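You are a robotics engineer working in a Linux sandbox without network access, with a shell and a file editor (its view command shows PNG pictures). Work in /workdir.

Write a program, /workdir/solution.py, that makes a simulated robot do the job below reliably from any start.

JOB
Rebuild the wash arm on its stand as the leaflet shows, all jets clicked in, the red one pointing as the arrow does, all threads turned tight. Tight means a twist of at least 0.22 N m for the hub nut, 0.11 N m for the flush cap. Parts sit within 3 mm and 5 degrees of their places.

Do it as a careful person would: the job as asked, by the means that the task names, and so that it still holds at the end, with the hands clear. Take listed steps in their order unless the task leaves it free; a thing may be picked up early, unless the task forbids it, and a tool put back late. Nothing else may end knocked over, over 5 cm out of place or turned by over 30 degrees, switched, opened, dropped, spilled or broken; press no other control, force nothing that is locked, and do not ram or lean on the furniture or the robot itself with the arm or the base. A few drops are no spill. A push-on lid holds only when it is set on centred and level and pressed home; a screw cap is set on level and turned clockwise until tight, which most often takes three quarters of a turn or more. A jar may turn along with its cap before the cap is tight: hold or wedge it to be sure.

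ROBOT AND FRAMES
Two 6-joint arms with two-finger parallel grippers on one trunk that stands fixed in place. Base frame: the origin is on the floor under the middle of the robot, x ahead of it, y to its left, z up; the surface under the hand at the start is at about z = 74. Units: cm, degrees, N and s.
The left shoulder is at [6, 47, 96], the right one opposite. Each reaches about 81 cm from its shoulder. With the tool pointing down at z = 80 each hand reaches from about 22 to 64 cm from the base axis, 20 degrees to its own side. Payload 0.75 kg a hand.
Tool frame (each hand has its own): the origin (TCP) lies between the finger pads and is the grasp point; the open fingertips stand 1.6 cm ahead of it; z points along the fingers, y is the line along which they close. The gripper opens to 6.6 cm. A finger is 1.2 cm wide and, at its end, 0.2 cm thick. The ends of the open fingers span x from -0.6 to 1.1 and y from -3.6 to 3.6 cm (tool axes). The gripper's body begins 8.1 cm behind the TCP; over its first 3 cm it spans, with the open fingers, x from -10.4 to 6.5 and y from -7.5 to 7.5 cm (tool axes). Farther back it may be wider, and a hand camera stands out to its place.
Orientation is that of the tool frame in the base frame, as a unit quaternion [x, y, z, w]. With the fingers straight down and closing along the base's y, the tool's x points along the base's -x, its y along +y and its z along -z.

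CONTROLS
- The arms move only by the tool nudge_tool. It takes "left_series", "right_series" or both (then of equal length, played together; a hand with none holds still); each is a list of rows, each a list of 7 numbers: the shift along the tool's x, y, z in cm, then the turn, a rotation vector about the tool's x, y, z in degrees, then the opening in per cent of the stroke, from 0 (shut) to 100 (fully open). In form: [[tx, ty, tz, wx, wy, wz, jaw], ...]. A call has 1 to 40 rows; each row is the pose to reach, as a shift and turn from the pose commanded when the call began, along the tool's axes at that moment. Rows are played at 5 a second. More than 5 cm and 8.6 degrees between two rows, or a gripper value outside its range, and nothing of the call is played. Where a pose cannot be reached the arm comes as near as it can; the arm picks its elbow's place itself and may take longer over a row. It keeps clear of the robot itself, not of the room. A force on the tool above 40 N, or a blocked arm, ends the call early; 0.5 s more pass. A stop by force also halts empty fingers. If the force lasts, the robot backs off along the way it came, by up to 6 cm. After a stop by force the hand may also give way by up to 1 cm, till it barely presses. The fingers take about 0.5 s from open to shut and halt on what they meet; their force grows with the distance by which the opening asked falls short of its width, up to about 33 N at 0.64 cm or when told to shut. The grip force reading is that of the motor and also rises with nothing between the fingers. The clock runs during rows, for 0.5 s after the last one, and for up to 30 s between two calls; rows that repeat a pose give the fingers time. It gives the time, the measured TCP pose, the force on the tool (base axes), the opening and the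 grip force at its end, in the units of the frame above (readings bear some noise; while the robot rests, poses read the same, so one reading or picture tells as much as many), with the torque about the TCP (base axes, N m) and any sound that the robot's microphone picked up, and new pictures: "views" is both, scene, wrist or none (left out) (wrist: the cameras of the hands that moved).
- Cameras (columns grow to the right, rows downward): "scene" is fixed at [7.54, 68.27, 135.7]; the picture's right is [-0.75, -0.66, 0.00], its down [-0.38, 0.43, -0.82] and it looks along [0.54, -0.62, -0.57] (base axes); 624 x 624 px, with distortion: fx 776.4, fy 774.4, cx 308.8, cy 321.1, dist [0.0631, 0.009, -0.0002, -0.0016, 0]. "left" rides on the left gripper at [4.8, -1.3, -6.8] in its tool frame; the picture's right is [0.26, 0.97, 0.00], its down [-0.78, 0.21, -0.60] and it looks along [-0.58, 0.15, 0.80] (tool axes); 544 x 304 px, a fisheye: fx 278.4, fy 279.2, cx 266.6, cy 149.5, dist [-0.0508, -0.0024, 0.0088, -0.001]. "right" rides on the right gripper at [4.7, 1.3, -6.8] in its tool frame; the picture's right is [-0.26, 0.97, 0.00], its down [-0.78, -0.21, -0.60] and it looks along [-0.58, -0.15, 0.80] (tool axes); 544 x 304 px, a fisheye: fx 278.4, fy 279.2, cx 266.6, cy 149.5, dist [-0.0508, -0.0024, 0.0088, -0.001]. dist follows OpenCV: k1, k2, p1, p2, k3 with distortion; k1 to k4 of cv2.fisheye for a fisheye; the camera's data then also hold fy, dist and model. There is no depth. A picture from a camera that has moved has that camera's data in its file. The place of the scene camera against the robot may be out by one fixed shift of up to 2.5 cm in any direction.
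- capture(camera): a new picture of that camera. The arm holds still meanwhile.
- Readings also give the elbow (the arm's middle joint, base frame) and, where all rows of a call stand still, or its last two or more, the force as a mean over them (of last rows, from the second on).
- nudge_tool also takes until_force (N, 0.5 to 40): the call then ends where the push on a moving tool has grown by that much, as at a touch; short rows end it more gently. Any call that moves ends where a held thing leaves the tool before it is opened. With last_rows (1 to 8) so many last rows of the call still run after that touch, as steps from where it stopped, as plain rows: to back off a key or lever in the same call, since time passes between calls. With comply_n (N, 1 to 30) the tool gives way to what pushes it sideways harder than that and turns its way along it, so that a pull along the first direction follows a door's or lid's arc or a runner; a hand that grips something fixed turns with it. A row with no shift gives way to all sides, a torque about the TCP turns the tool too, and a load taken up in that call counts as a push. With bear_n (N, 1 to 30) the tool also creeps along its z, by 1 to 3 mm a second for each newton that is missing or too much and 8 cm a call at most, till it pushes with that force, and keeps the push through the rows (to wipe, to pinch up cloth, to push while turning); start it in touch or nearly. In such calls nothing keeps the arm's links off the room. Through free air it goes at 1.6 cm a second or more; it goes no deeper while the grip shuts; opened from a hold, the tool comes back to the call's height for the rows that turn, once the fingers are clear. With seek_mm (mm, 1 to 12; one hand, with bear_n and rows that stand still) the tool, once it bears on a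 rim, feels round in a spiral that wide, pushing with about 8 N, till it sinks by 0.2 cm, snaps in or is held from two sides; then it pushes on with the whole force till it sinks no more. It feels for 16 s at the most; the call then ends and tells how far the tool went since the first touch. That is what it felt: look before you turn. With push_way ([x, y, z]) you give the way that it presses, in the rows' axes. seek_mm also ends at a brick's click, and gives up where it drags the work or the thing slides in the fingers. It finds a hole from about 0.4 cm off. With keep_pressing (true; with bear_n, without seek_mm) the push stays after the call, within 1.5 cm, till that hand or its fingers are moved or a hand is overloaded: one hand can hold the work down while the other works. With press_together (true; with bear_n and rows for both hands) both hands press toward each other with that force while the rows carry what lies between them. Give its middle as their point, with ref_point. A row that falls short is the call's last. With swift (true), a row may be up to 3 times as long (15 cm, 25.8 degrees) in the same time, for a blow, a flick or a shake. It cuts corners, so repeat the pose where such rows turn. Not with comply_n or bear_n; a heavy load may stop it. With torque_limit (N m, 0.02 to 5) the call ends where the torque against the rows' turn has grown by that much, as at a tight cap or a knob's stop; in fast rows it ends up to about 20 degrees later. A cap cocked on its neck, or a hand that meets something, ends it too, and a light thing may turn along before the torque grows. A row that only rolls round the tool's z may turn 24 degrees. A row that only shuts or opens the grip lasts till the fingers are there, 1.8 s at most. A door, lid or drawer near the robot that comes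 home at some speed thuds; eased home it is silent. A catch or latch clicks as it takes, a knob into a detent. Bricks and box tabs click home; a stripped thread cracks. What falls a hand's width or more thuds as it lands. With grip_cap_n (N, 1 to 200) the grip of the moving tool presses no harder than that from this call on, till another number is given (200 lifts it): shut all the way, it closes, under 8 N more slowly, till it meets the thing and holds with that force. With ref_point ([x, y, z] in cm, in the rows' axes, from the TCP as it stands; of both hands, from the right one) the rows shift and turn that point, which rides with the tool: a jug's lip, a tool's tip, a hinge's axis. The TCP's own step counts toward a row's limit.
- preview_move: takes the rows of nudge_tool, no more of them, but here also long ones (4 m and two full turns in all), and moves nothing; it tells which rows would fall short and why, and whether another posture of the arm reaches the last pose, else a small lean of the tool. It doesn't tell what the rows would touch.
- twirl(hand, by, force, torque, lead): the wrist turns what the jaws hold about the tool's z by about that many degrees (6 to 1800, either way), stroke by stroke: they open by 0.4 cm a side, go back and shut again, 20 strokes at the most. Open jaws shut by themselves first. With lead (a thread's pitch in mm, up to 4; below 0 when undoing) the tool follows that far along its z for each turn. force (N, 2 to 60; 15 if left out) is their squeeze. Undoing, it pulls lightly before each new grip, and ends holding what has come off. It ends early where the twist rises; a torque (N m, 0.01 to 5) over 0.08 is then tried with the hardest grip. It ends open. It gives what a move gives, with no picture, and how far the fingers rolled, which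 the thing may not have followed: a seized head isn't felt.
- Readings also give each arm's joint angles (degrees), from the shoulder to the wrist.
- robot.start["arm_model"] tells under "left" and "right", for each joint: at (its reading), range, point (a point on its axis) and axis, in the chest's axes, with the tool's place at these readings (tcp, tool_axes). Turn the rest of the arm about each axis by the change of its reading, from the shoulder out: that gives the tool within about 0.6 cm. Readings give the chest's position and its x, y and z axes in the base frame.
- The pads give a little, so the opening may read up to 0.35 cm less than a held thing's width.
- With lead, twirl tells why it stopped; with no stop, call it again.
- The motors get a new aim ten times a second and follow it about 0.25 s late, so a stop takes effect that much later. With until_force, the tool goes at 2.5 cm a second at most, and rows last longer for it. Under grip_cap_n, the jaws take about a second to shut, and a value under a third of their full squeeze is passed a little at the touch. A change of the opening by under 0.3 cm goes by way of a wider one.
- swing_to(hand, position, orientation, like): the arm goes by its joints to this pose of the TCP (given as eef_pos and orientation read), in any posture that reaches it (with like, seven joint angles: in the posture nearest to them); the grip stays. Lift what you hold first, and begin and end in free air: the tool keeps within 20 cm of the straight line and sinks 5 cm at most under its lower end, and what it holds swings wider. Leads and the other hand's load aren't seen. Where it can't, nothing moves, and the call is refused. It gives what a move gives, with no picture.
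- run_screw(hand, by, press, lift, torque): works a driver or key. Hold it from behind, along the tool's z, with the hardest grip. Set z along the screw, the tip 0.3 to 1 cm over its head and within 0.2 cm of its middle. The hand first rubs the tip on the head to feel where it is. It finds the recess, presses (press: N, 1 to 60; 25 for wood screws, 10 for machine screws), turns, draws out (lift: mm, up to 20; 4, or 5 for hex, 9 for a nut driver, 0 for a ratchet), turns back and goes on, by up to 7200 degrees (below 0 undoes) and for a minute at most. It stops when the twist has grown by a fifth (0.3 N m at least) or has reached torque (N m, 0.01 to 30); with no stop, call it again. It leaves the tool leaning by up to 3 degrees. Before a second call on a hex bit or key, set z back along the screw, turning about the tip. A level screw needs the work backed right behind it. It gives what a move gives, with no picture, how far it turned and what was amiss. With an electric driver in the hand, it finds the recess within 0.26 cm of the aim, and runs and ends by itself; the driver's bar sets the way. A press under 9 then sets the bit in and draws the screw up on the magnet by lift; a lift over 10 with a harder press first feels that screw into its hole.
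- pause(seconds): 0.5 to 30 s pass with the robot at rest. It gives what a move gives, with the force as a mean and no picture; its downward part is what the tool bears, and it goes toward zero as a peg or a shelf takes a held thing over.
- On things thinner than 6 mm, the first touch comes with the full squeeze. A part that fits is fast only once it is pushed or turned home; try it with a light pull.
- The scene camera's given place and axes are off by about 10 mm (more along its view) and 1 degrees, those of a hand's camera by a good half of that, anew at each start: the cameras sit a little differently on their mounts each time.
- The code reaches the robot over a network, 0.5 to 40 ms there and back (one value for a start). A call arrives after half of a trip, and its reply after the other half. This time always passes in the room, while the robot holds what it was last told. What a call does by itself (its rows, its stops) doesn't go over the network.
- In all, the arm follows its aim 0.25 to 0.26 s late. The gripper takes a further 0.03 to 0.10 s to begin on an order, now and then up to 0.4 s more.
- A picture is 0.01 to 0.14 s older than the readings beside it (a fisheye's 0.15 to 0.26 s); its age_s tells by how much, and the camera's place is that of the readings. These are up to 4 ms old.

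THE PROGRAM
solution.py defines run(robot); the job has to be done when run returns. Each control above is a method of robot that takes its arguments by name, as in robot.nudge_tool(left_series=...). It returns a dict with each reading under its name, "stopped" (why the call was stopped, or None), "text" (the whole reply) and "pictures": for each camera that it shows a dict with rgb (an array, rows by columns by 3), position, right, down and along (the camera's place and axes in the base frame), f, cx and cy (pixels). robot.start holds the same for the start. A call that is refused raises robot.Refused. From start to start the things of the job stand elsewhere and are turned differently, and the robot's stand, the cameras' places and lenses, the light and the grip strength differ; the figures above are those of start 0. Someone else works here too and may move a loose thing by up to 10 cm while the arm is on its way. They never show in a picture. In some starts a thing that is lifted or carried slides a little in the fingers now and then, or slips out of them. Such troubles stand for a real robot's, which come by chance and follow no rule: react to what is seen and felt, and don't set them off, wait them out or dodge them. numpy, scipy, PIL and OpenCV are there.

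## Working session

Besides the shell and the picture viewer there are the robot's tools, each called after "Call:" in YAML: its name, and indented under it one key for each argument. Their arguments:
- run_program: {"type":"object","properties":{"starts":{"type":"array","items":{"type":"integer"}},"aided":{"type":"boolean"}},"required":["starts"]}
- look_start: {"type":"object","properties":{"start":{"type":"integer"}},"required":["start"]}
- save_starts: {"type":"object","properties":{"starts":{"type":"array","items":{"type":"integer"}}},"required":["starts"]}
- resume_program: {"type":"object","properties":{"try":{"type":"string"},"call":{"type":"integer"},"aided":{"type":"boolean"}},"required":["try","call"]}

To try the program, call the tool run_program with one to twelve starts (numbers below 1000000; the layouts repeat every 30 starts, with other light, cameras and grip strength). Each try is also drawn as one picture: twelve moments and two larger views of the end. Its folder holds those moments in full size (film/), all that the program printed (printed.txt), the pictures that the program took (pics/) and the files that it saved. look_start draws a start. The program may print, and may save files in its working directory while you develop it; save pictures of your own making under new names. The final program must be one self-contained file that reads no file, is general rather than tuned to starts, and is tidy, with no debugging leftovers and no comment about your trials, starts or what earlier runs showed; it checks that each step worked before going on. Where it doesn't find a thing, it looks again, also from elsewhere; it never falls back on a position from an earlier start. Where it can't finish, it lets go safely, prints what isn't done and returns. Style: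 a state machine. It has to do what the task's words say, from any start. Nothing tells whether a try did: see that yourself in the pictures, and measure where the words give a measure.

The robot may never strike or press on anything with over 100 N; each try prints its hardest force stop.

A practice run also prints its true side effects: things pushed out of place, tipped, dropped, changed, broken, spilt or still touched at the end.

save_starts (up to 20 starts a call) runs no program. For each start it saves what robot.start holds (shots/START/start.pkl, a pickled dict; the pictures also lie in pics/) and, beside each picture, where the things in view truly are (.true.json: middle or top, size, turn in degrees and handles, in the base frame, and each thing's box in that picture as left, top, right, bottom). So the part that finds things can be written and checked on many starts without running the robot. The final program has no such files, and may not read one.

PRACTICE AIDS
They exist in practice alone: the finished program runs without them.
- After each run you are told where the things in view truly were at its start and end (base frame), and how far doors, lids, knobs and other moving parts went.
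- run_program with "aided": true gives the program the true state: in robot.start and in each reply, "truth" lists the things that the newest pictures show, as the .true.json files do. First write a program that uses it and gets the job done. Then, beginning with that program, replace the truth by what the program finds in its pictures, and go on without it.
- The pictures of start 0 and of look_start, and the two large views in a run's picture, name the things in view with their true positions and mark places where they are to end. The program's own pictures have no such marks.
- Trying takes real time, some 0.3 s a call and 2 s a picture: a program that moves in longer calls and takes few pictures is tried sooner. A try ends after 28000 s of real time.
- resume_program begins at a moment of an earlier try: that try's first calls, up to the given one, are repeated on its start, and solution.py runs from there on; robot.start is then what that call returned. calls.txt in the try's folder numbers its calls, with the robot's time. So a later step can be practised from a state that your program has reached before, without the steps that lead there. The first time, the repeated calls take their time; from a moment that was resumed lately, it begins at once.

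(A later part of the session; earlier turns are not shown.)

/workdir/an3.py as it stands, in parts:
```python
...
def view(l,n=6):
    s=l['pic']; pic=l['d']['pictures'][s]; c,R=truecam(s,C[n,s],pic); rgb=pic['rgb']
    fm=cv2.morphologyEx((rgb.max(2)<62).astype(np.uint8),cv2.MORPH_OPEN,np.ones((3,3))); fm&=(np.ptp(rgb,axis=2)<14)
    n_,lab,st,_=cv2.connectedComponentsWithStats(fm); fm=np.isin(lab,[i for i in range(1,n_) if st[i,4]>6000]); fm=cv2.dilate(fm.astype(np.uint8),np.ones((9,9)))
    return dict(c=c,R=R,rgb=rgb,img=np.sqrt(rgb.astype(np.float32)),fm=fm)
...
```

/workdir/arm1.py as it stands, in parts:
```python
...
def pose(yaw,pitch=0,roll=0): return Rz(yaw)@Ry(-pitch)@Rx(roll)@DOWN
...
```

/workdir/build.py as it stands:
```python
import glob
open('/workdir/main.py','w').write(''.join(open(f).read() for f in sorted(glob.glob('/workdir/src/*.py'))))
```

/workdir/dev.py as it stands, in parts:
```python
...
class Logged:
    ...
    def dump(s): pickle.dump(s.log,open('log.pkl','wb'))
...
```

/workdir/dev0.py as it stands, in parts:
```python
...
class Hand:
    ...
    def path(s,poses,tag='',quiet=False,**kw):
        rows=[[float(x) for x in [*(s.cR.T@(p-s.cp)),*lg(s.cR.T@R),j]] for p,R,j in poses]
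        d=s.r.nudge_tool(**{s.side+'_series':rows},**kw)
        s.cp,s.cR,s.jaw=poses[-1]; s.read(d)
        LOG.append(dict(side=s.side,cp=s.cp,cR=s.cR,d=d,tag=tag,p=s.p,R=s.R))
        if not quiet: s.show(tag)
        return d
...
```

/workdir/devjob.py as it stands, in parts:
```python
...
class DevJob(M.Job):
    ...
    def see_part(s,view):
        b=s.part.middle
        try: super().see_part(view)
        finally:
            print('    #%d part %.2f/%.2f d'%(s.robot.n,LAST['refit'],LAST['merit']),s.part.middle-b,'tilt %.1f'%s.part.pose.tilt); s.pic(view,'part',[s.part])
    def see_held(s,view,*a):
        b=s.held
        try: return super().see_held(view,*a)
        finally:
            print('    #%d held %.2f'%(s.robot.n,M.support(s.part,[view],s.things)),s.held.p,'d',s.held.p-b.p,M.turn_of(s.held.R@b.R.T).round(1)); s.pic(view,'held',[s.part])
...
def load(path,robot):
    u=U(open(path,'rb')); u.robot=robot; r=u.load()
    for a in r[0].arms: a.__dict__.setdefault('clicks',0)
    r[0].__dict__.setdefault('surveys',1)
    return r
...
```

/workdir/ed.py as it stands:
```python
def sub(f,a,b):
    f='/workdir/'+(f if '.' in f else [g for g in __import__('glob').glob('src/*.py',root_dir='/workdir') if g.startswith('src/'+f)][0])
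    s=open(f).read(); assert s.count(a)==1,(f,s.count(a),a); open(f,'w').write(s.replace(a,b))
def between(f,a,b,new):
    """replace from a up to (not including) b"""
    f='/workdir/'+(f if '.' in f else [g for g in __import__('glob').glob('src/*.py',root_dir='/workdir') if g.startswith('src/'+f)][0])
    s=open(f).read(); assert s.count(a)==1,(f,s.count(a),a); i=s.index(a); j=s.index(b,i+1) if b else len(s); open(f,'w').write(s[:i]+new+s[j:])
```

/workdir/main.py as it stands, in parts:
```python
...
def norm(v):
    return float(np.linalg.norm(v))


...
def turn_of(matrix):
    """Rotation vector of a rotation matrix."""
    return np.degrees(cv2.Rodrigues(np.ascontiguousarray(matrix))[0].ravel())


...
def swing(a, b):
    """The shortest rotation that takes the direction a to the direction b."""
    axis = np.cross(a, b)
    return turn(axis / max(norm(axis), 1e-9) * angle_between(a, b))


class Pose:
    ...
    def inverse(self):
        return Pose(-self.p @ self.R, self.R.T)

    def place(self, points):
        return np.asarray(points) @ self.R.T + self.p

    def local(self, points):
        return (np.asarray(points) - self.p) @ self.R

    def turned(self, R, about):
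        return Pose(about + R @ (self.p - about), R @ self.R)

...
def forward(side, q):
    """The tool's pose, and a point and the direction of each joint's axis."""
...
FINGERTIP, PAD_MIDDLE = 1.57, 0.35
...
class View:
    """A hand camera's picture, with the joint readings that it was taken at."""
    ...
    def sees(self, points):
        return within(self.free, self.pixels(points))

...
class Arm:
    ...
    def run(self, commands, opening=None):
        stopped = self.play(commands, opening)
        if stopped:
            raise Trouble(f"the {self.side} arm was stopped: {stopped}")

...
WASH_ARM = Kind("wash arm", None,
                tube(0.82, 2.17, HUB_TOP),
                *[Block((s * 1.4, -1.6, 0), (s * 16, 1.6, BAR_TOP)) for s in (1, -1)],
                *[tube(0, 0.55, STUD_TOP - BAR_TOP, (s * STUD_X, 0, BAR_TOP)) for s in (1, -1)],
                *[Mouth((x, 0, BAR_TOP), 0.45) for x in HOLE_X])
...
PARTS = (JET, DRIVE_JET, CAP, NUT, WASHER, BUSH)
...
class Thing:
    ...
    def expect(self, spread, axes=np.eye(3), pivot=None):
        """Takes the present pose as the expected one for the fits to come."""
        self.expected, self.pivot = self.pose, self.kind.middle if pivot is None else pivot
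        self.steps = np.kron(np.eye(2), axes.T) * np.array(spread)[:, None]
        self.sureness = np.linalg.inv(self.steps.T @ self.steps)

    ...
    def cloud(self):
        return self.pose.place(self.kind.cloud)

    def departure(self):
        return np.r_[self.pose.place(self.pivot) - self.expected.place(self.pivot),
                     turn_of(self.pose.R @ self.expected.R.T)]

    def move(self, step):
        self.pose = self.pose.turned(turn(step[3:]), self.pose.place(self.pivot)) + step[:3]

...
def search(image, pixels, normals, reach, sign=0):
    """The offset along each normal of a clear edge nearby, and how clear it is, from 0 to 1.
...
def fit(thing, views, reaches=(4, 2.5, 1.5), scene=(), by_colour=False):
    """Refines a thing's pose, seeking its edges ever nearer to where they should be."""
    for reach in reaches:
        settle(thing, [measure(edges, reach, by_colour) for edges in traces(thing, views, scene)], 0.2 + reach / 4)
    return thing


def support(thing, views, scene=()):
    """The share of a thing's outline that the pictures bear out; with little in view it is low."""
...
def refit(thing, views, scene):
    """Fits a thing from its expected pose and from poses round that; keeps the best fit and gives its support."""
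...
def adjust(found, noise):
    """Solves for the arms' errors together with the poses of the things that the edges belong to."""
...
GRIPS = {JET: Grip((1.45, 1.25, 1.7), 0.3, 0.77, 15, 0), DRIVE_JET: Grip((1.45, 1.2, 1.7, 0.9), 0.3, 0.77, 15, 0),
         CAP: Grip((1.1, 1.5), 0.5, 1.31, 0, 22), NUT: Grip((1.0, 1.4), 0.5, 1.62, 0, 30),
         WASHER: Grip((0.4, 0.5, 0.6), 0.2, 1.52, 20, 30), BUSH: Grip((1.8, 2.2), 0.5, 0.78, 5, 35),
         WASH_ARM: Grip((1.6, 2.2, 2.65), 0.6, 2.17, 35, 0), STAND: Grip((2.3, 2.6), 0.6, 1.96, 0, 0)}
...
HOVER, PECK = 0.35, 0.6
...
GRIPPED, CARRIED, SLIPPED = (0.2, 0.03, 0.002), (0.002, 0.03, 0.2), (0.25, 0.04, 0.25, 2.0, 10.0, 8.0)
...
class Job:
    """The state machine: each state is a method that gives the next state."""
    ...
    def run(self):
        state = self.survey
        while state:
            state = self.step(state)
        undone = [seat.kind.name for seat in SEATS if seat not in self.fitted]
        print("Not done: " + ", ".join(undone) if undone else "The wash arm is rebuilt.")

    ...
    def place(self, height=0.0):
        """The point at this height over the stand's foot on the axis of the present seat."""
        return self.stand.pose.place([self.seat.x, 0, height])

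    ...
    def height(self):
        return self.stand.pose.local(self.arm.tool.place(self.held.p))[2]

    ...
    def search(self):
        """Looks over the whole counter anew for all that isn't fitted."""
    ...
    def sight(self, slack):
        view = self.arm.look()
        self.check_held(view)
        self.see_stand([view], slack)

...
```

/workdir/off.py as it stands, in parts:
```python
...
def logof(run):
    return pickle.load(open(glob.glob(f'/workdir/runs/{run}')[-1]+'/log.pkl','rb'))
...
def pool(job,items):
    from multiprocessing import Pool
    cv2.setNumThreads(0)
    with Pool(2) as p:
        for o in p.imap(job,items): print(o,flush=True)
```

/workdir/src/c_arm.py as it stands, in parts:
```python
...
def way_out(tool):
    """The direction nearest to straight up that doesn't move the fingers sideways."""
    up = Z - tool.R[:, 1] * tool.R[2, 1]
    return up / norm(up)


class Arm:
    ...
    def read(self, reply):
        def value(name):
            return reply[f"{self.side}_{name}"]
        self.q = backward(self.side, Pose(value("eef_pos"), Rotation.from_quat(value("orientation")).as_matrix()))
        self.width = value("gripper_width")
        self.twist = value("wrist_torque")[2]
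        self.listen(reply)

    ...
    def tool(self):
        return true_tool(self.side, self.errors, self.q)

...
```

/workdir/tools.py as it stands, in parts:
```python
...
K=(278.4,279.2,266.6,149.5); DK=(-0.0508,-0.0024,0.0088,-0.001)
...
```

View /workdir/v/a.png

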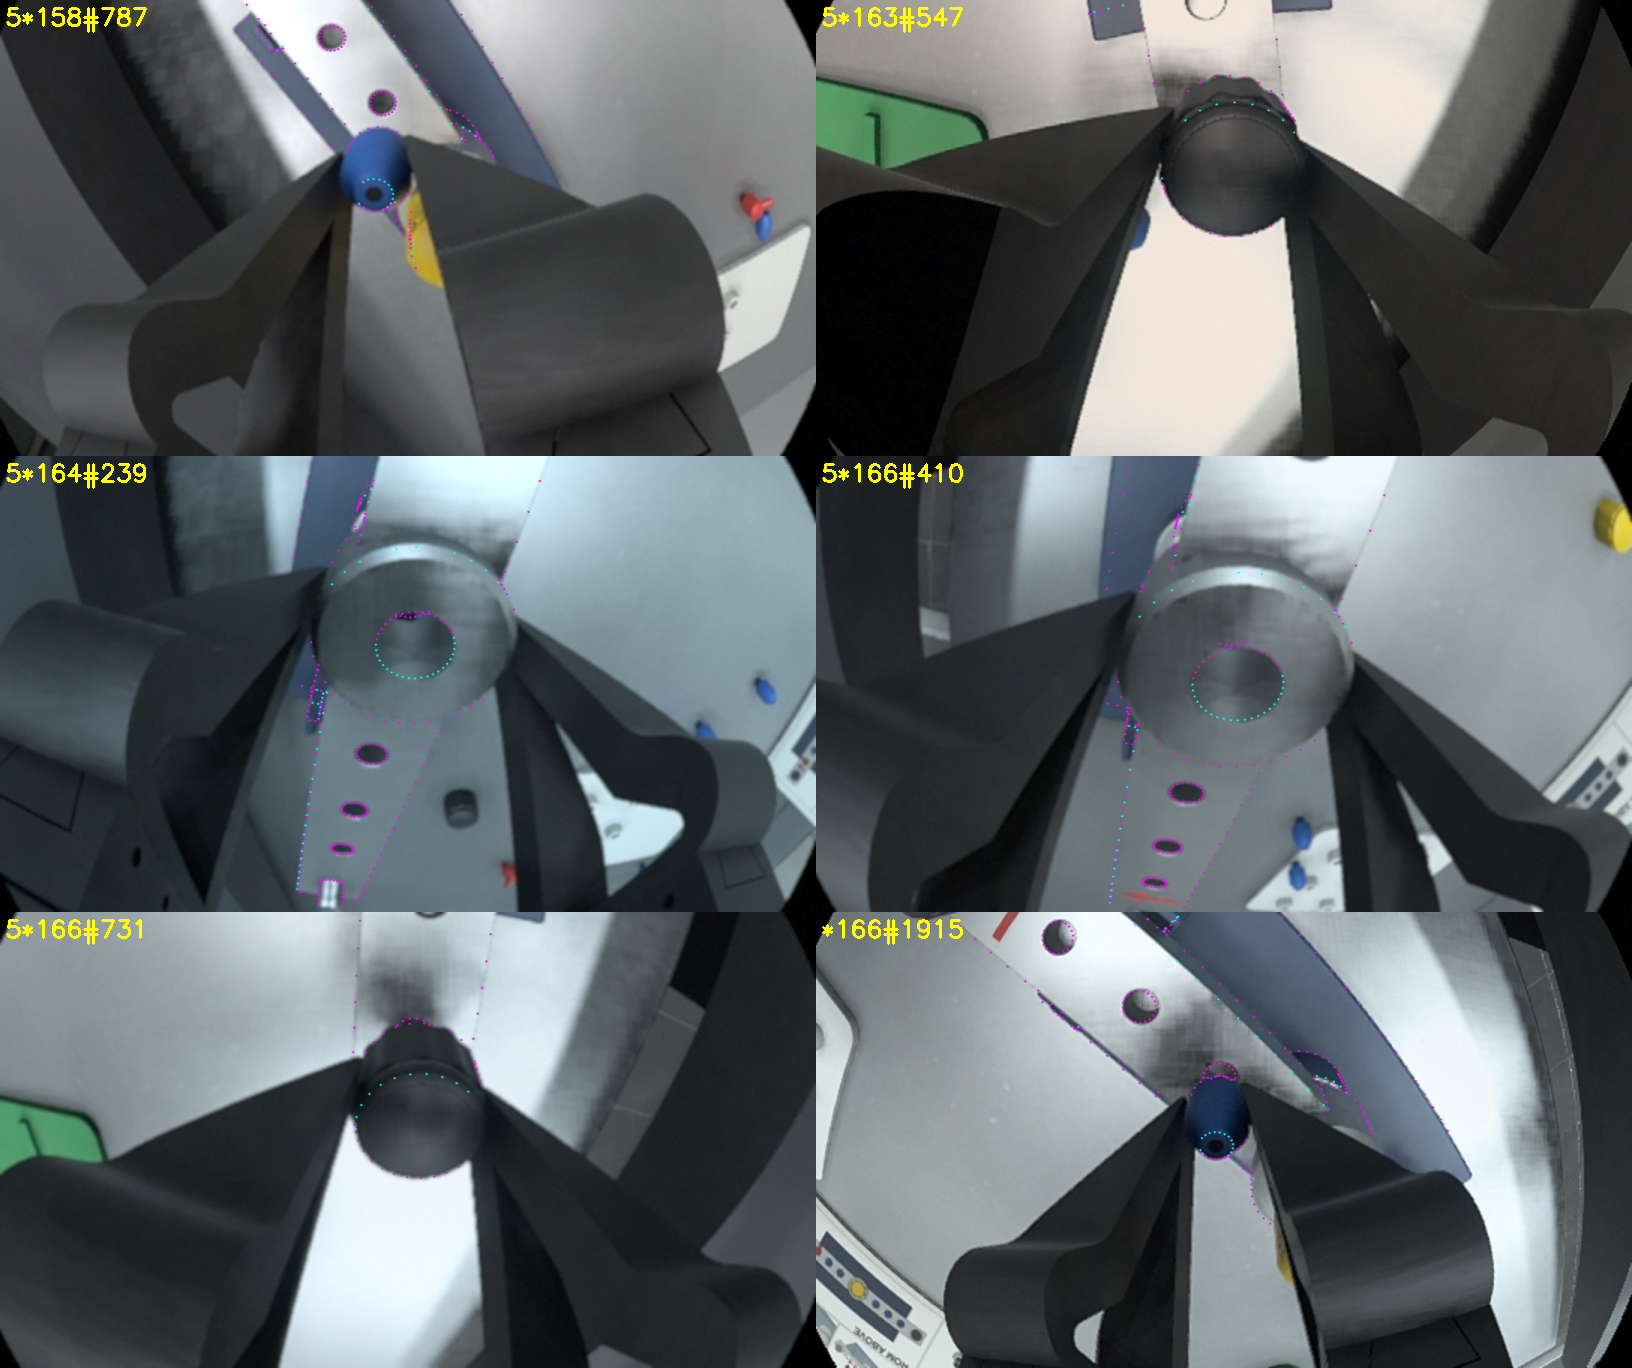

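```bash
cd /workdir; export OMP_NUM_THREADS=1 OPENBLAS_NUM_THREADS=1; cp main.py old035.py
cat > e2.py <<'EOF'
from ed import sub, between
sub('e','''    def expect(self, spread, axes=np.eye(3), pivot=None):
        """Takes the present pose as the expected one for the fits to come."""
        self.expected, self.pivot = self.pose, self.kind.middle if pivot is None else pivot
        self.steps = np.kron(np.eye(2), axes.T) * np.array(spread)[:, None]
''','''    def expect(self, spread, axes=np.eye(3), pivot=None, eye=None):
        """Takes the present pose as the expected one for the fits to come.

        Blur makes a small part seem larger or smaller, so from a single eye it may seem nearer or farther than it is.
        """
        self.expected, self.pivot = self.pose, self.kind.middle if pivot is None else pivot
        seeming = 0.04 * (self.middle - eye) if eye is not None and self.kind in PARTS else 0 * Z
        self.steps = np.vstack([np.kron(np.eye(2), axes.T) * np.array(spread)[:, None], np.r_[seeming, 0 * Z]])
''')
sub('e','''        return view.sees(self.pose.place(self.kind.cloud[::len(self.kind.cloud) // 20])).any()''',
'''        return view.sees(self.pose.place(self.kind.cloud[::1 + int(len(self.kind.cloud) / 18 / self.kind.high[0])])).any()''')
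between('e','def refit(','def adjust(','''def refit(thing, views, scene):
    """Fits a thing from its expected pose and from poses round that; keeps the best fit and gives its support."""
    fits, steps = [], [step for step in thing.steps if norm(step[:3]) + norm(step[3:]) * thing.kind.high[0] / 40 > 0.113]
    for step in [np.zeros(6)] + [way * step for step in steps for way in (1.5, -1.5)]:
        thing.pose = thing.expected
        thing.move(step)
        score = support(fit(thing, views, (6, 3.5, 2, 1.5), scene), views, scene)
        fits.append((score - 0.005 * thing.departure() @ thing.sureness @ thing.departure(), score, thing.pose))
    _, score, thing.pose = max(fits, key=lambda result: result[0])
    seeming = thing.steps[-1]
    thing.move(-seeming * (seeming @ thing.sureness @ thing.departure()))
    return score


''')
sub('h','''np.c_[np.cross(across, up), across, up], self.held.local([PAD_MIDDLE, 0, FINGERTIP - 0.5]))''',
'''np.c_[np.cross(across, up), across, up],
                        self.held.local([PAD_MIDDLE, 0, FINGERTIP - 0.5]), view.eye.p)''')
sub('h','''1.0 if part.kind is WASH_ARM else 5.0))''','''1.0 if part.kind is WASH_ARM else 5.0), eye=view.eye.p)''')
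sub('c','''            a, b = forward(self.side, path[-1])[0], forward(self.side, q)[0]
            rows = 1 + int(max(norm(a.p - b.p) / 4.5, norm(turn_of(a.R.T @ b.R)) / 8.1))
            path += list(np.linspace(path[-1], q, rows + 1)[1:])
''','''            path += self.rows(path[-1], q)
''')
sub('c','''    def play(self, commands''','''    def rows(self, start, goal):
        """Commands from one to another, in steps that fit into a row."""
        a, b = forward(self.side, start)[0], forward(self.side, goal)[0]
        count = 1 + int(max(norm(a.p - b.p) / 4.7, norm(turn_of(a.R.T @ b.R)) / 8.3))
        between = np.linspace(start, goal, count + 1)
        return [goal] if count == 1 else [q for pair in zip(between, between[1:]) for q in self.rows(*pair)]

    def play(self, commands''')
sub('h','''            if self.height() < seat.entry - PECK / 2:''','''            if self.height() < seat.entry - PECK / 2 or arm.snapped:''')
EOF
python3 e2.py; python3 build.py; grep -n "class Kind" -A32 src/d_shapes.py; grep -n "\.steps" src/*.py | grep -v "d_shapes"; grep -n "def merit" -A22 src/f_find.py
```

```text
134:class Kind(Shape):
135-    """A sort of thing: its shapes, with the origin in the middle of its underside, and its colour."""
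136-
137-    def __init__(self, name, colour, *shapes):
138-        self.name, self.colour, self.shapes, self.frame = name, colour, shapes, Pose()
139-        self.cloud = np.vstack([shape.cloud for shape in shapes])
140-        self.low, self.high = self.cloud.min(0), self.cloud.max(0)
141-        self.height, self.radius = self.high[2], shapes[0].high[0]
142-        self.middle = Z * self.height / 2
143-
144-    def hides(self, points, eye):
145-        hit = self.crossing(points, eye)[0]
146-        if hit.any():
147-            hit[hit] = np.any([shape.hides(points[hit], eye) for shape in self.shapes], 0)
148-        return hit
149-
150-    def outline(self, eye):
151-        columns = [np.concatenate(column) for column in zip(*[shape.outline(eye) for shape in self.shapes])]
152-        shown = columns[3] > 0
153-        shown[shown] = ~self.hides(columns[0][shown], eye)
154-        return [column[shown] for column in columns]
155-
156-
157-def tube(inner, outer, height, at=(0, 0, 0), axis=Z):
158-    return Lathe([(inner, 0), (outer, 0), (outer, height), (inner, height)], at, axis)
159-
160-
161-BAR_TOP, HUB_TOP, STUD_TOP, STUD_X, HOLE_X = 1.73, 2.72, 3.3, 14.32, (-10.5, -7.5, -4.5, 4.5, 7.5, 10.5)
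162-ARROW = np.array([12.1, 0.0, BAR_TOP])
163-PLATE_TOP, COLLAR_TOP, CRADLE_TOP, LUG_TOP, SPINDLE_TOP = 0.92, 3.09, 3.98, 4.94, 9.13
164-BOARD_TOP, STEM = 0.63, 0.77
165-
166-JET = Kind("spray jet", "blue",
src/e_fit.py:27:        self.steps = np.vstack([np.kron(np.eye(2), axes.T) * np.array(spread)[:, None], np.r_[seeming, 0 * Z]])
src/e_fit.py:28:        self.sureness = np.linalg.inv(self.steps.T @ self.steps)
src/e_fit.py:162:    fits, steps = [], [step for step in thing.steps if norm(step[:3]) + norm(step[3:]) * thing.kind.high[0] / 40 > 0.113]
src/e_fit.py:169:    seeming = thing.steps[-1]
120:def merit(thing, views, scene):
121-    """How well a thing's pose explains the pictures; one that sinks into the counter counts less."""
122-    score = support(thing, views, scene)
123-    if thing.kind.colour and thing.kind in PARTS:
124-        score = (score + overlap(thing, views)) / 2
125-    return score - 0.2 * max(0.0, TABLE - 0.2 - thing.cloud[:, 2].min())
126-
127-
128-def likeliest(tries, views, scene):
129-    """The best of some poses of a part, or its standing upright on the counter or a board."""
130-    best = best_of(tries, lambda thing: merit(thing, views, scene))[0]
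131-    for level in TABLE + np.array([0, BOARD_TOP]):
132-        if abs(best.middle[2] - best.kind.middle[2] - level) < 0.35:
133-            yaw = max(tries, key=lambda thing: thing.score + (thing.axis[2] > 0.9)).pose.yaw
134-            upright = fit(Thing(best.kind, flat(*best.middle[:2], yaw, level), LEVEL), views, (3, 2, 1.5), scene)
135-            upright.score = merit(upright, views, scene) + 0.03
136-            best = max(best, upright, key=lambda thing: thing.score)
137-    return best
138-
139-
140-def hollow(thing, end, views):
141-    """Above 0 where the views show a dark hole in a part's top (end 1) or underside (-1), below 0 where it is plain."""
142-    points = thing.pose.place(np.r_[circle(8) * 0.3, circle(8) * 1.0] + thing.kind.middle * (1 + end))
```

```bash
cd /workdir; export OMP_NUM_THREADS=1 OPENBLAS_NUM_THREADS=1; cat > t39.py <<'EOF'
# new see_part / see_held / see_stand on logged pictures
import sys,re,glob,os,numpy as np, main as M, devjob as DJ
from off import logof,pool
np.set_printoptions(precision=2,suppress=True,linewidth=220)
def job(run):
    L=logof(run); d=glob.glob('runs/'+run)[-1]; t=open(d+'/out.txt').read(); B=re.split(r'^(?=\[\d+ t=)',t,flags=re.M); out=[run]
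    for a,b,c in zip(B,B[1:],B[2:]):
        if ' pick ' in a.split('\n')[0] and ' insert ' in b.split('\n')[0] and re.search(sys.argv[1],b.split('\n')[0]):
            n=int(a[1:].split()[0]); J,_=DJ.load(f'{d}/snap/{n}.pkl',None); arm=J.arm=J.grasp.arm; part=J.part; first=True; H=[]; O=[]; S=[]; P=[]
            for k,what,rest in re.findall(r'#(\d+) (part|held) (.*)',a+b):
                k=int(k); arm.read(L[k-1][2]); v=M.View(arm,L[k][2]['pictures'][arm.side])
                if what=='part': M.Job.see_part(J,v); P.append(DJ.LAST['merit']); continue
                if first:
                    held=arm.tool.inverse()@part.pose; point=held.place(M.Z*M.GRIPS[part.kind].heights[0])
                    J.held=held.turned(M.swing(held.R[:,2],held.R[:,2]*[1,0,1]/M.norm(held.R[::2,2])),point)+-point*M.Y; h0=J.held
                M.Job.see_held(J,v,M.GRIPPED if first else M.CARRIED); first=False
                H.append(np.r_[J.held.p,M.turn_of(J.held.R@h0.R.T)[1]/10]); O.append(np.array(re.search(r'\[(.*?)\]',rest)[1].split(),float))
            m=re.search(r'press 4 \[(.*?)\]',c); z=float(m[1].split()[2])-79.3 if m else 0
            H=np.array(H); O=np.array(O)
            out.append('%4d %s %s m%.2f h0 %s new %s sd %s | old %s sd %s | z %.2f pecks %d'%(n,part.kind.name[-5:],arm.side[0],min(P),h0.p[::2],H[-1],H[1:].std(0),O[-1],O[1:].std(0)[::2],z,b.count('sink miss')))
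    return '\n'.join(out)
pool(job,sys.argv[2:])
EOF
time python3 t39.py "." 035*166 035*163
```

```text
multiprocessing.pool.RemoteTraceback: 
"""
Traceback (most recent call last):
  File "/workdir/t39.py", line 11, in job
    k=int(k); arm.read(L[k-1][2]); v=M.View(arm,L[k][2]['pictures'][arm.side])
                                                ~~~~~~~~~~~~~~~~~~~^^^^^^^^^^
KeyError: 'left'
"""

The above exception was the direct cause of the following exception:

Traceback (most recent call last):
  File "/workdir/t39.py", line 22, in <module>
    pool(job,sys.argv[2:])
    ~~~~^^^^^^^^^^^^^^^^^^
  File "/workdir/off.py", line 48, in pool
    for o in p.imap(job,items): print(o,flush=True)
             ~~~~~~^^^^^^^^^^^
KeyError: 'left'

real	0m0.486s
user	0m0.342s
sys	0m0.210s
```

```bash
cd /workdir; export OMP_NUM_THREADS=1 OPENBLAS_NUM_THREADS=1; python3 - <<'EOF'
from ed import sub
sub('t39.py','''J,_=DJ.load(f'{d}/snap/{n}.pkl',None); arm''','''J,st=DJ.load(f'{d}/snap/{n}.pkl',None); st=getattr(J,st)
            while st.__name__!='pick': st=st()
            arm''')
EOF
time python3 t39.py "." 035*166 035*163
```

```text
035*166
 261  bush r m0.47 h0 [0.56 2.88] new [ 0.68 -0.    2.88  0.11] sd [0.01 0.01 0.   0.02] | old [ 0.69 -0.02  2.92] sd [0.01 0.  ] | z 0.00 pecks 1
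 310 h arm l m0.44 h0 [0.3 2.5] new [ 0.25  0.04  2.43 -0.  ] sd [0.01 0.01 0.01 0.01] | old [0.26 0.04 2.43] sd [0.01 0.01] | z 0.00 pecks 0
 371 h arm l m0.51 h0 [0.41 2.62] new [ 0.34  0.01  2.62 -0.03] sd [0.02 0.01 0.02 0.02] | old [0.34 0.01 2.62] sd [0.02 0.02] | z 0.00 pecks 0
 445 h arm l m0.53 h0 [0.22 2.57] new [ 0.19  0.01  2.58 -0.01] sd [0.02 0.   0.02 0.  ] | old [0.18 0.01 2.58] sd [0. 0.] | z 0.00 pecks 1
 500 asher l m0.64 h0 [0.42 1.6 ] new [ 0.8  -0.    1.46  0.39] sd [0.01 0.01 0.02 0.07] | old [0.76 0.02 1.53] sd [0.   0.02] | z 0.00 pecks 1
 560 b nut r m0.74 h0 [0.4  1.94] new [ 0.54 -0.04  1.92  0.21] sd [0.   0.01 0.01 0.02] | old [0.68 0.03 1.63] sd [0.   0.01] | z 0.00 pecks 1
 705 h cap l m0.67 h0 [0.5  2.27] new [0.4  0.05 2.28 0.02] sd [0.   0.   0.01 0.01] | old [0.4  0.06 2.27] sd [0. 0.] | z 0.00 pecks 0
 751 h cap l m0.61 h0 [0.35 2.19] new [ 0.31  0.09  2.24 -0.59] sd [0.05 0.01 0.03 0.28] | old [0.45 0.1  2.18] sd [0.01 0.  ] | z 0.00 pecks 0
 798 h cap l m0.59 h0 [0.41 2.1 ] new [0.42 0.05 2.07 0.05] sd [0.05 0.   0.03 0.25] | old [0.46 0.04 1.89] sd [0.03 0.01] | z 0.00 pecks 1
 898 h cap r m0.59 h0 [0.37 2.07] new [ 0.58 -0.05  1.61  2.14] sd [0.11 0.01 0.16 0.95] | old [ 0.66 -0.01  1.38] sd [0.07 0.09] | z 0.00 pecks 6
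1206 y jet r m0.55 h0 [0.31 2.68] new [ 0.44 -0.02  2.76 -0.01] sd [0.02 0.01 0.01 0.07] | old [ 0.55 -0.04  2.74] sd [0.07 0.13] | z 2.60 pecks 6
1357 y jet r m0.53 h0 [0.13 2.48] new [ 0.12 -0.06  2.49 -0.13] sd [0. 0. 0. 0.] | old [0.57 0.03 1.85] sd [0. 0.] | z 0.00 pecks 0
1382 y jet r m0.62 h0 [0.26 2.67] new [ 0.71 -0.05  2.34  1.51] sd [0.12 0.03 0.13 0.51] | old [1.07 0.05 1.8 ] sd [0.15 0.19] | z 0.00 pecks 7
1633 y jet l m0.58 h0 [0.32 2.71] new [0.3  0.04 2.73 0.13] sd [0.01 0.   0.01 0.02] | old [0.44 0.03 2.69] sd [0.02 0.01] | z 2.59 pecks 1
1678 y jet r m0.57 h0 [0.18 2.7 ] new [ 0.37 -0.03  2.71  0.05] sd [0.03 0.01 0.01 0.09] | old [0.72 0.06 2.18] sd [0.01 0.01] | z 2.43 pecks 1
1729 y jet r m0.53 h0 [0.08 2.64] new [-0.16  0.03  2.19 -2.02] sd [0.25 0.02 0.17 1.13] | old [0.15 0.17 1.77] sd [0.12 0.22] | z 0.00 pecks 2
1883 y jet r m0.65 h0 [0.21 2.7 ] new [ 0.21  0.05  2.69 -0.1 ] sd [0.   0.01 0.01 0.01] | old [0.44 0.11 2.35] sd [0.   0.01] | z 0.00 pecks 0
1935 y jet r m0.65 h0 [0.16 2.68] new [0.31 0.03 2.69 0.07] sd [0.01 0.02 0.   0.04] | old [0.55 0.09 2.33] sd [0. 0.] | z 0.00 pecks 0
1979 y jet r m0.66 h0 [0.3  2.61] new [ 0.4   0.02  2.62 -0.01] sd [0.01 0.01 0.   0.04] | old [0.66 0.08 2.25] sd [0. 0.] | z 0.00 pecks 0
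2084 y jet r m0.66 h0 [0.23 2.56] new [ 0.49 -0.04  2.3   1.23] sd [0.12 0.02 0.1  0.51] | old [0.78 0.04 1.88] sd [0.13 0.14] | z 0.00 pecks 7
035*163
 194  bush l m0.50 h0 [0.07 2.96] new [0.4  0.01 3.01 0.67] sd [0.07 0.01 0.02 0.19] | old [ 0.45 -0.    2.9 ] sd [0.06 0.01] | z 0.00 pecks 3
 258 h arm l m0.50 h0 [1.55 2.85] new [ 1.51 -0.01  2.83 -0.09] sd [0.01 0.   0.01 0.  ] | old [ 1.51 -0.01  2.83] sd [0.01 0.01] | z 0.00 pecks 1
 303 asher l m0.63 h0 [0.37 1.87] new [ 0.42  0.    1.88 -0.09] sd [0.   0.   0.   0.02] | old [ 0.47 -0.03  1.74] sd [0.   0.01] | z 0.00 pecks 1
 341 b nut l m0.66 h0 [0.48 1.98] new [ 0.44 -0.01  1.99 -0.15] sd [0.02 0.01 0.02 0.11] | old [ 0.44 -0.02  1.96] sd [0.01 0.01] | z 0.00 pecks 1
 453 h cap l m0.67 h0 [0.43 2.17] new [ 0.33  0.05  2.05 -0.59] sd [0.05 0.02 0.04 0.26] | old [0.4  0.02 1.92] sd [0.05 0.05] | z 0.00 pecks 4
 568 h cap l m0.66 h0 [0.35 2.17] new [ 0.28  0.02  2.16 -0.22] sd [0.04 0.   0.01 0.18] | old [ 0.29 -0.    2.01] sd [0. 0.] | z 0.00 pecks 0
 647 h cap l m0.69 h0 [0.31 2.14] new [ 0.15  0.    2.18 -0.5 ] sd [0.03 0.01 0.02 0.19] | old [0.31 0.01 2.14] sd [0. 0.] | z 0.00 pecks 1
 716 h cap r m0.71 h0 [0.42 2.26] new [ 0.47 -0.02  2.28 -0.11] sd [0.02 0.01 0.01 0.07] | old [ 0.5  -0.04  2.25] sd [0.02 0.01] | z 0.00 pecks 1
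 776 y jet l m0.59 h0 [0.35 2.64] new [ 0.28  0.04  2.64 -0.14] sd [0.01 0.01 0.01 0.03] | old [ 0.45 -0.02  2.61] sd [0.04 0.12] | z 2.55 pecks 3
 875 y jet l m0.59 h0 [0.21 2.76] new [ 0.15  0.01  2.76 -0.15] sd [0.   0.01 0.   0.01] | old [ 0.3  -0.05  2.45] sd [0. 0.] | z 2.59 pecks 1
 914 y jet l m0.53 h0 [0.11 2.56] new [0.07 0.   2.52 0.15] sd [0.   0.01 0.01 0.01] | old [ 0.2  -0.05  2.24] sd [0. 0.] | z 2.28 pecks 1
 944 y jet r m0.52 h0 [0.32 2.7 ] new [ 0.39 -0.01  2.74  0.11] sd [0.01 0.02 0.01 0.05] | old [0.48 0.01 2.71] sd [0.02 0.01] | z 2.53 pecks 1
 994 y jet r m0.49 h0 [0.08 2.55] new [ 0.08 -0.05  2.72  0.07] sd [0.02 0.01 0.08 0.04] | old [0.22 0.04 2.54] sd [0.01 0.08] | z 2.31 pecks 1
1108 e jet r m0.73 h0 [0.41 2.62] new [0.51 0.01 2.64 0.06] sd [0.   0.01 0.01 0.02] | old [0.52 0.03 2.64] sd [0.02 0.01] | z 2.59 pecks 1
real	0m49.478s
user	1m13.462s
sys	0m0.462s
```

```bash
cd /workdir; export OMP_NUM_THREADS=1 OPENBLAS_NUM_THREADS=1; python3 - <<'EOF'
from ed import sub, between
sub('h','''# How far a held part may be from where it is thought to be: along the pads, across them and upward, and its turns.
# A small part's size tells its distance poorly, so that follows from its height when gripped, and is then kept.
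GRIPPED, CARRIED, SLIPPED = (0.2, 0.03, 0.002), (0.002, 0.03, 0.2), (0.25, 0.04, 0.25, 2.0, 10.0, 8.0)
''','''# How far a held part may be from where it is thought to be: along the pads, across them and upward, and its turns.
GRIPPED = (0.2, 0.03, 0.002, 1.0, 2.0, 3.0)
CARRIED = (0.002, 0.03, 0.2, 1.0, 2.0, 3.0)
SLIPPED = (0.25, 0.04, 0.25, 2.0, 10.0, 8.0)
''')
between('h','    def see_held(','            part.pose = view.tool @ self.held\n','''    def see_held(self, view, usual=CARRIED):
        """Refits the part between the fingers; gives whether it shows there."""
        part, across, up = self.part, view.tool.R[:, 1], way_out(view.tool)
        if part.kind is WASH_ARM:
            usual = (0.2, 0.03, 0.12, 1.0, 4.0, 3.0)
        fits = []
        for spread, doubt in ((usual, 0), (SLIPPED, 0.1)):
''')
EOF
python3 build.py; cat > t40.py <<'EOF'
# held-fit settings against the jet's place at the click
import sys,re,glob,os,numpy as np, main as M, devjob as DJ, pickle
from off import logof,pool
np.set_printoptions(precision=2,suppress=True,linewidth=220)
SET=[4.0,2.0,0.7]
def job(run):
    L=logof(run); d=glob.glob('runs/'+run)[-1]; t=open(d+'/out.txt').read(); B=re.split(r'^(?=\[\d+ t=)',t,flags=re.M); out=[]
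    for a,b,c in zip(B,B[1:],B[2:]):
        if ' pick ' in a.split('\n')[0] and ' insert ' in b.split('\n')[0] and ' click ' in c.split('\n')[0] and b.count('sink miss')==1:
            n=int(a[1:].split()[0]); J,st=DJ.load(f'{d}/snap/{n}.pkl',None); st=getattr(J,st)
            while st.__name__!='pick': st=st()
            arm=J.arm=J.grasp.arm; part=J.part; V=[]
            for k,what,rest in re.findall(r'#(\d+) (part|held) (.*)',a+b):
                k=int(k); arm.read(L[k-1][2]); v=M.View(arm,L[k][2]['pictures'][arm.side])
                if what=='part': M.Job.see_part(J,v); continue
                if not V:
                    held=arm.tool.inverse()@part.pose; point=held.place(M.Z*M.GRIPS[part.kind].heights[0])
                    h0=held.turned(M.swing(held.R[:,2],held.R[:,2]*[1,0,1]/M.norm(held.R[::2,2])),point)+-point*M.Y
                V.append(v)
            V=V[:4]+V[4:][-1:]
            k=int(c[1:].split()[0]); K,_=DJ.load(f'{d}/snap/{k}.pkl',None); K.arm.read(L[k+1][2]); true=K.arm.tool.local(K.place(K.seat.height+.3)); row=[(K.held.place(M.Z*.3)-true)[0],M.turn_of(K.held.R@h0.R.T)[1]]
            for s in SET:
                J.held=h0
                for i,v in enumerate(V): M.Job.see_held(J,v,(0.2,0.03,0.002,1,s,3) if i==0 else (.002,.03,.2,1,s,3))
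                row+=[(J.held.place(M.Z*.3)-true)[0],M.turn_of(J.held.R@h0.R.T)[1]]
            out.append(row)
    pickle.dump(out,open('/tmp/t40_%s.pkl'%run[-3:],'wb')); return run
runs=[r[5:] for r in sorted(glob.glob('runs/035_*'))]
pool(job,runs)
R=np.array(sum([pickle.load(open('/tmp/t40_%s.pkl'%r[-3:],'rb')) for r in runs],[]))
print(len(R)); print('mean',R.mean(0)); print('sd',R.std(0)); print('max',abs(R-R.mean(0)).max(0))
EOF
time python3 t40.py | tail -4
```

```text
035_start150
035_start152multiprocessing.pool.RemoteTraceback: 
"""
Traceback (most recent call last):
  File "/workdir/t40.py", line 15, in job
    if what=='part': M.Job.see_part(J,v); continue
                     ~~~~~~~~~~~~~~^^^^^
  File "/workdir/main.py", line 1799, in see_part
    raise Trouble(f"the {part.kind.name} isn't where it was")
main.Trouble: the spray jet isn't where it was
"""

The above exception was the direct cause of the following exception:

Traceback (most recent call last):
  File "/workdir/t40.py", line 29, in <module>
    pool(job,runs)
    ~~~~^^^^^^^^^^
  File "/workdir/off.py", line 48, in pool
    for o in p.imap(job,items): print(o,flush=True)
             ~~~~~~^^^^^^^^^^^
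main.Trouble: the spray jet isn't where it was

real	0m23.014s
user	0m44.974s
sys	0m0.372s
```

```bash
cd /workdir; export OMP_NUM_THREADS=1 OPENBLAS_NUM_THREADS=1; python3 - <<'EOF'
from ed import sub
sub('t40.py','''                if what=='part': M.Job.see_part(J,v); continue''','''                if what=='part':
                    try: M.Job.see_part(J,v)
                    except M.Trouble: print('FAIL',run,k,rest,DJ.LAST)
                    continue''')
EOF
time python3 t40.py | grep -v "^035"
```

```text
FAIL 035_start153 776 0.44/0.45 d [-0.08  0.02  0.  ] tilt 1.1 {'refit': np.float64(0.6214992507800534), 'merit': np.float64(0.39714351491673544)}
59
mean [0.08 1.92 0.02 0.72 0.02 0.43 0.01 0.27]
sd [0.08 2.1  0.08 1.92 0.08 1.18 0.08 0.91]
max [0.25 5.72 0.16 7.81 0.16 2.58 0.19 2.24]
real	1m20.378s
user	2m35.019s
sys	0m0.919s
```

```bash
cd /workdir; export OMP_NUM_THREADS=1 OPENBLAS_NUM_THREADS=1; grep -H "#.* part " runs/035_*/out.txt | awk '{split($4,a,"/"); print a[2],a[1],substr($1,15,3),$2}' | sort | head -32 | tr '\n' ';'; grep -n "def overlap" -A22 src/f_find.py
```

```text
-0.01 0.00 163 #1074;0.01 0.01 155 #816;0.01 0.03 166 #116;0.02 0.04 164 #449;0.18 0.06 163 #623;0.19 0.21 166 #1817;0.25 0.12 162 #397;0.25 0.25 166 #220;0.27 0.29 166 #353;0.28 0.14 158 #925;0.29 0.27 166 #1593;0.33 0.25 166 #2250;0.34 0.11 153 #505;0.42 0.42 162 #114;0.43 0.43 158 #181;0.43 0.43 162 #187;0.44 0.44 153 #163;0.44 0.44 166 #320;0.45 0.44 153 #776;0.45 0.45 154 #128;0.45 0.45 159 #133;0.45 0.45 162 #182;0.45 0.56 155 #602;0.46 0.46 153 #110;0.46 0.46 153 #116;0.46 0.46 154 #133;0.46 0.46 155 #112;0.47 0.47 164 #166;0.47 0.50 164 #775;0.48 0.48 152 #156;0.48 0.48 162 #109;0.48 0.48 164 #171;91:def overlap(thing, views):
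92-    """How well a part's silhouette covers the patch of its colour, from 0 to 1."""
93-    both, either = 0.0, 60.0
94-    for view in views:
95-        if thing.shows_in(view):
96-            hulls = [view.pixels(thing.pose.place(hull)) for shape in thing.kind.shapes for hull in shape.hulls]
97-            scale = view.lens.f[0] / norm(thing.middle - view.eye.p)
98-            low = np.maximum(np.vstack(hulls).min(0) - scale, 0).astype(int)
99-            high = (np.vstack(hulls).max(0) + scale).astype(int)
100-            mask, free = (image[low[1]:high[1], low[0]:high[0]] for image in (view.mask(thing.kind.colour), view.free))
101-            shape = np.zeros(mask.shape, np.uint8)
102-            for hull in hulls:
103-                fill_hull(shape, hull - low)
104-            both += (mask * shape * free).sum() * 150 / scale ** 2
105-            either += (np.maximum(mask * grow(shape, round(0.4 * scale)), shape) * free).sum() * 150 / scale ** 2
106-    return both / either
107-
108-
109-def placed(kind, point, local, R, spread=LOOSE):
110-    """A thing with its own point local at the given point."""
111-    return Thing(kind, Pose(point - R @ local, R), spread)
112-
113-
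```

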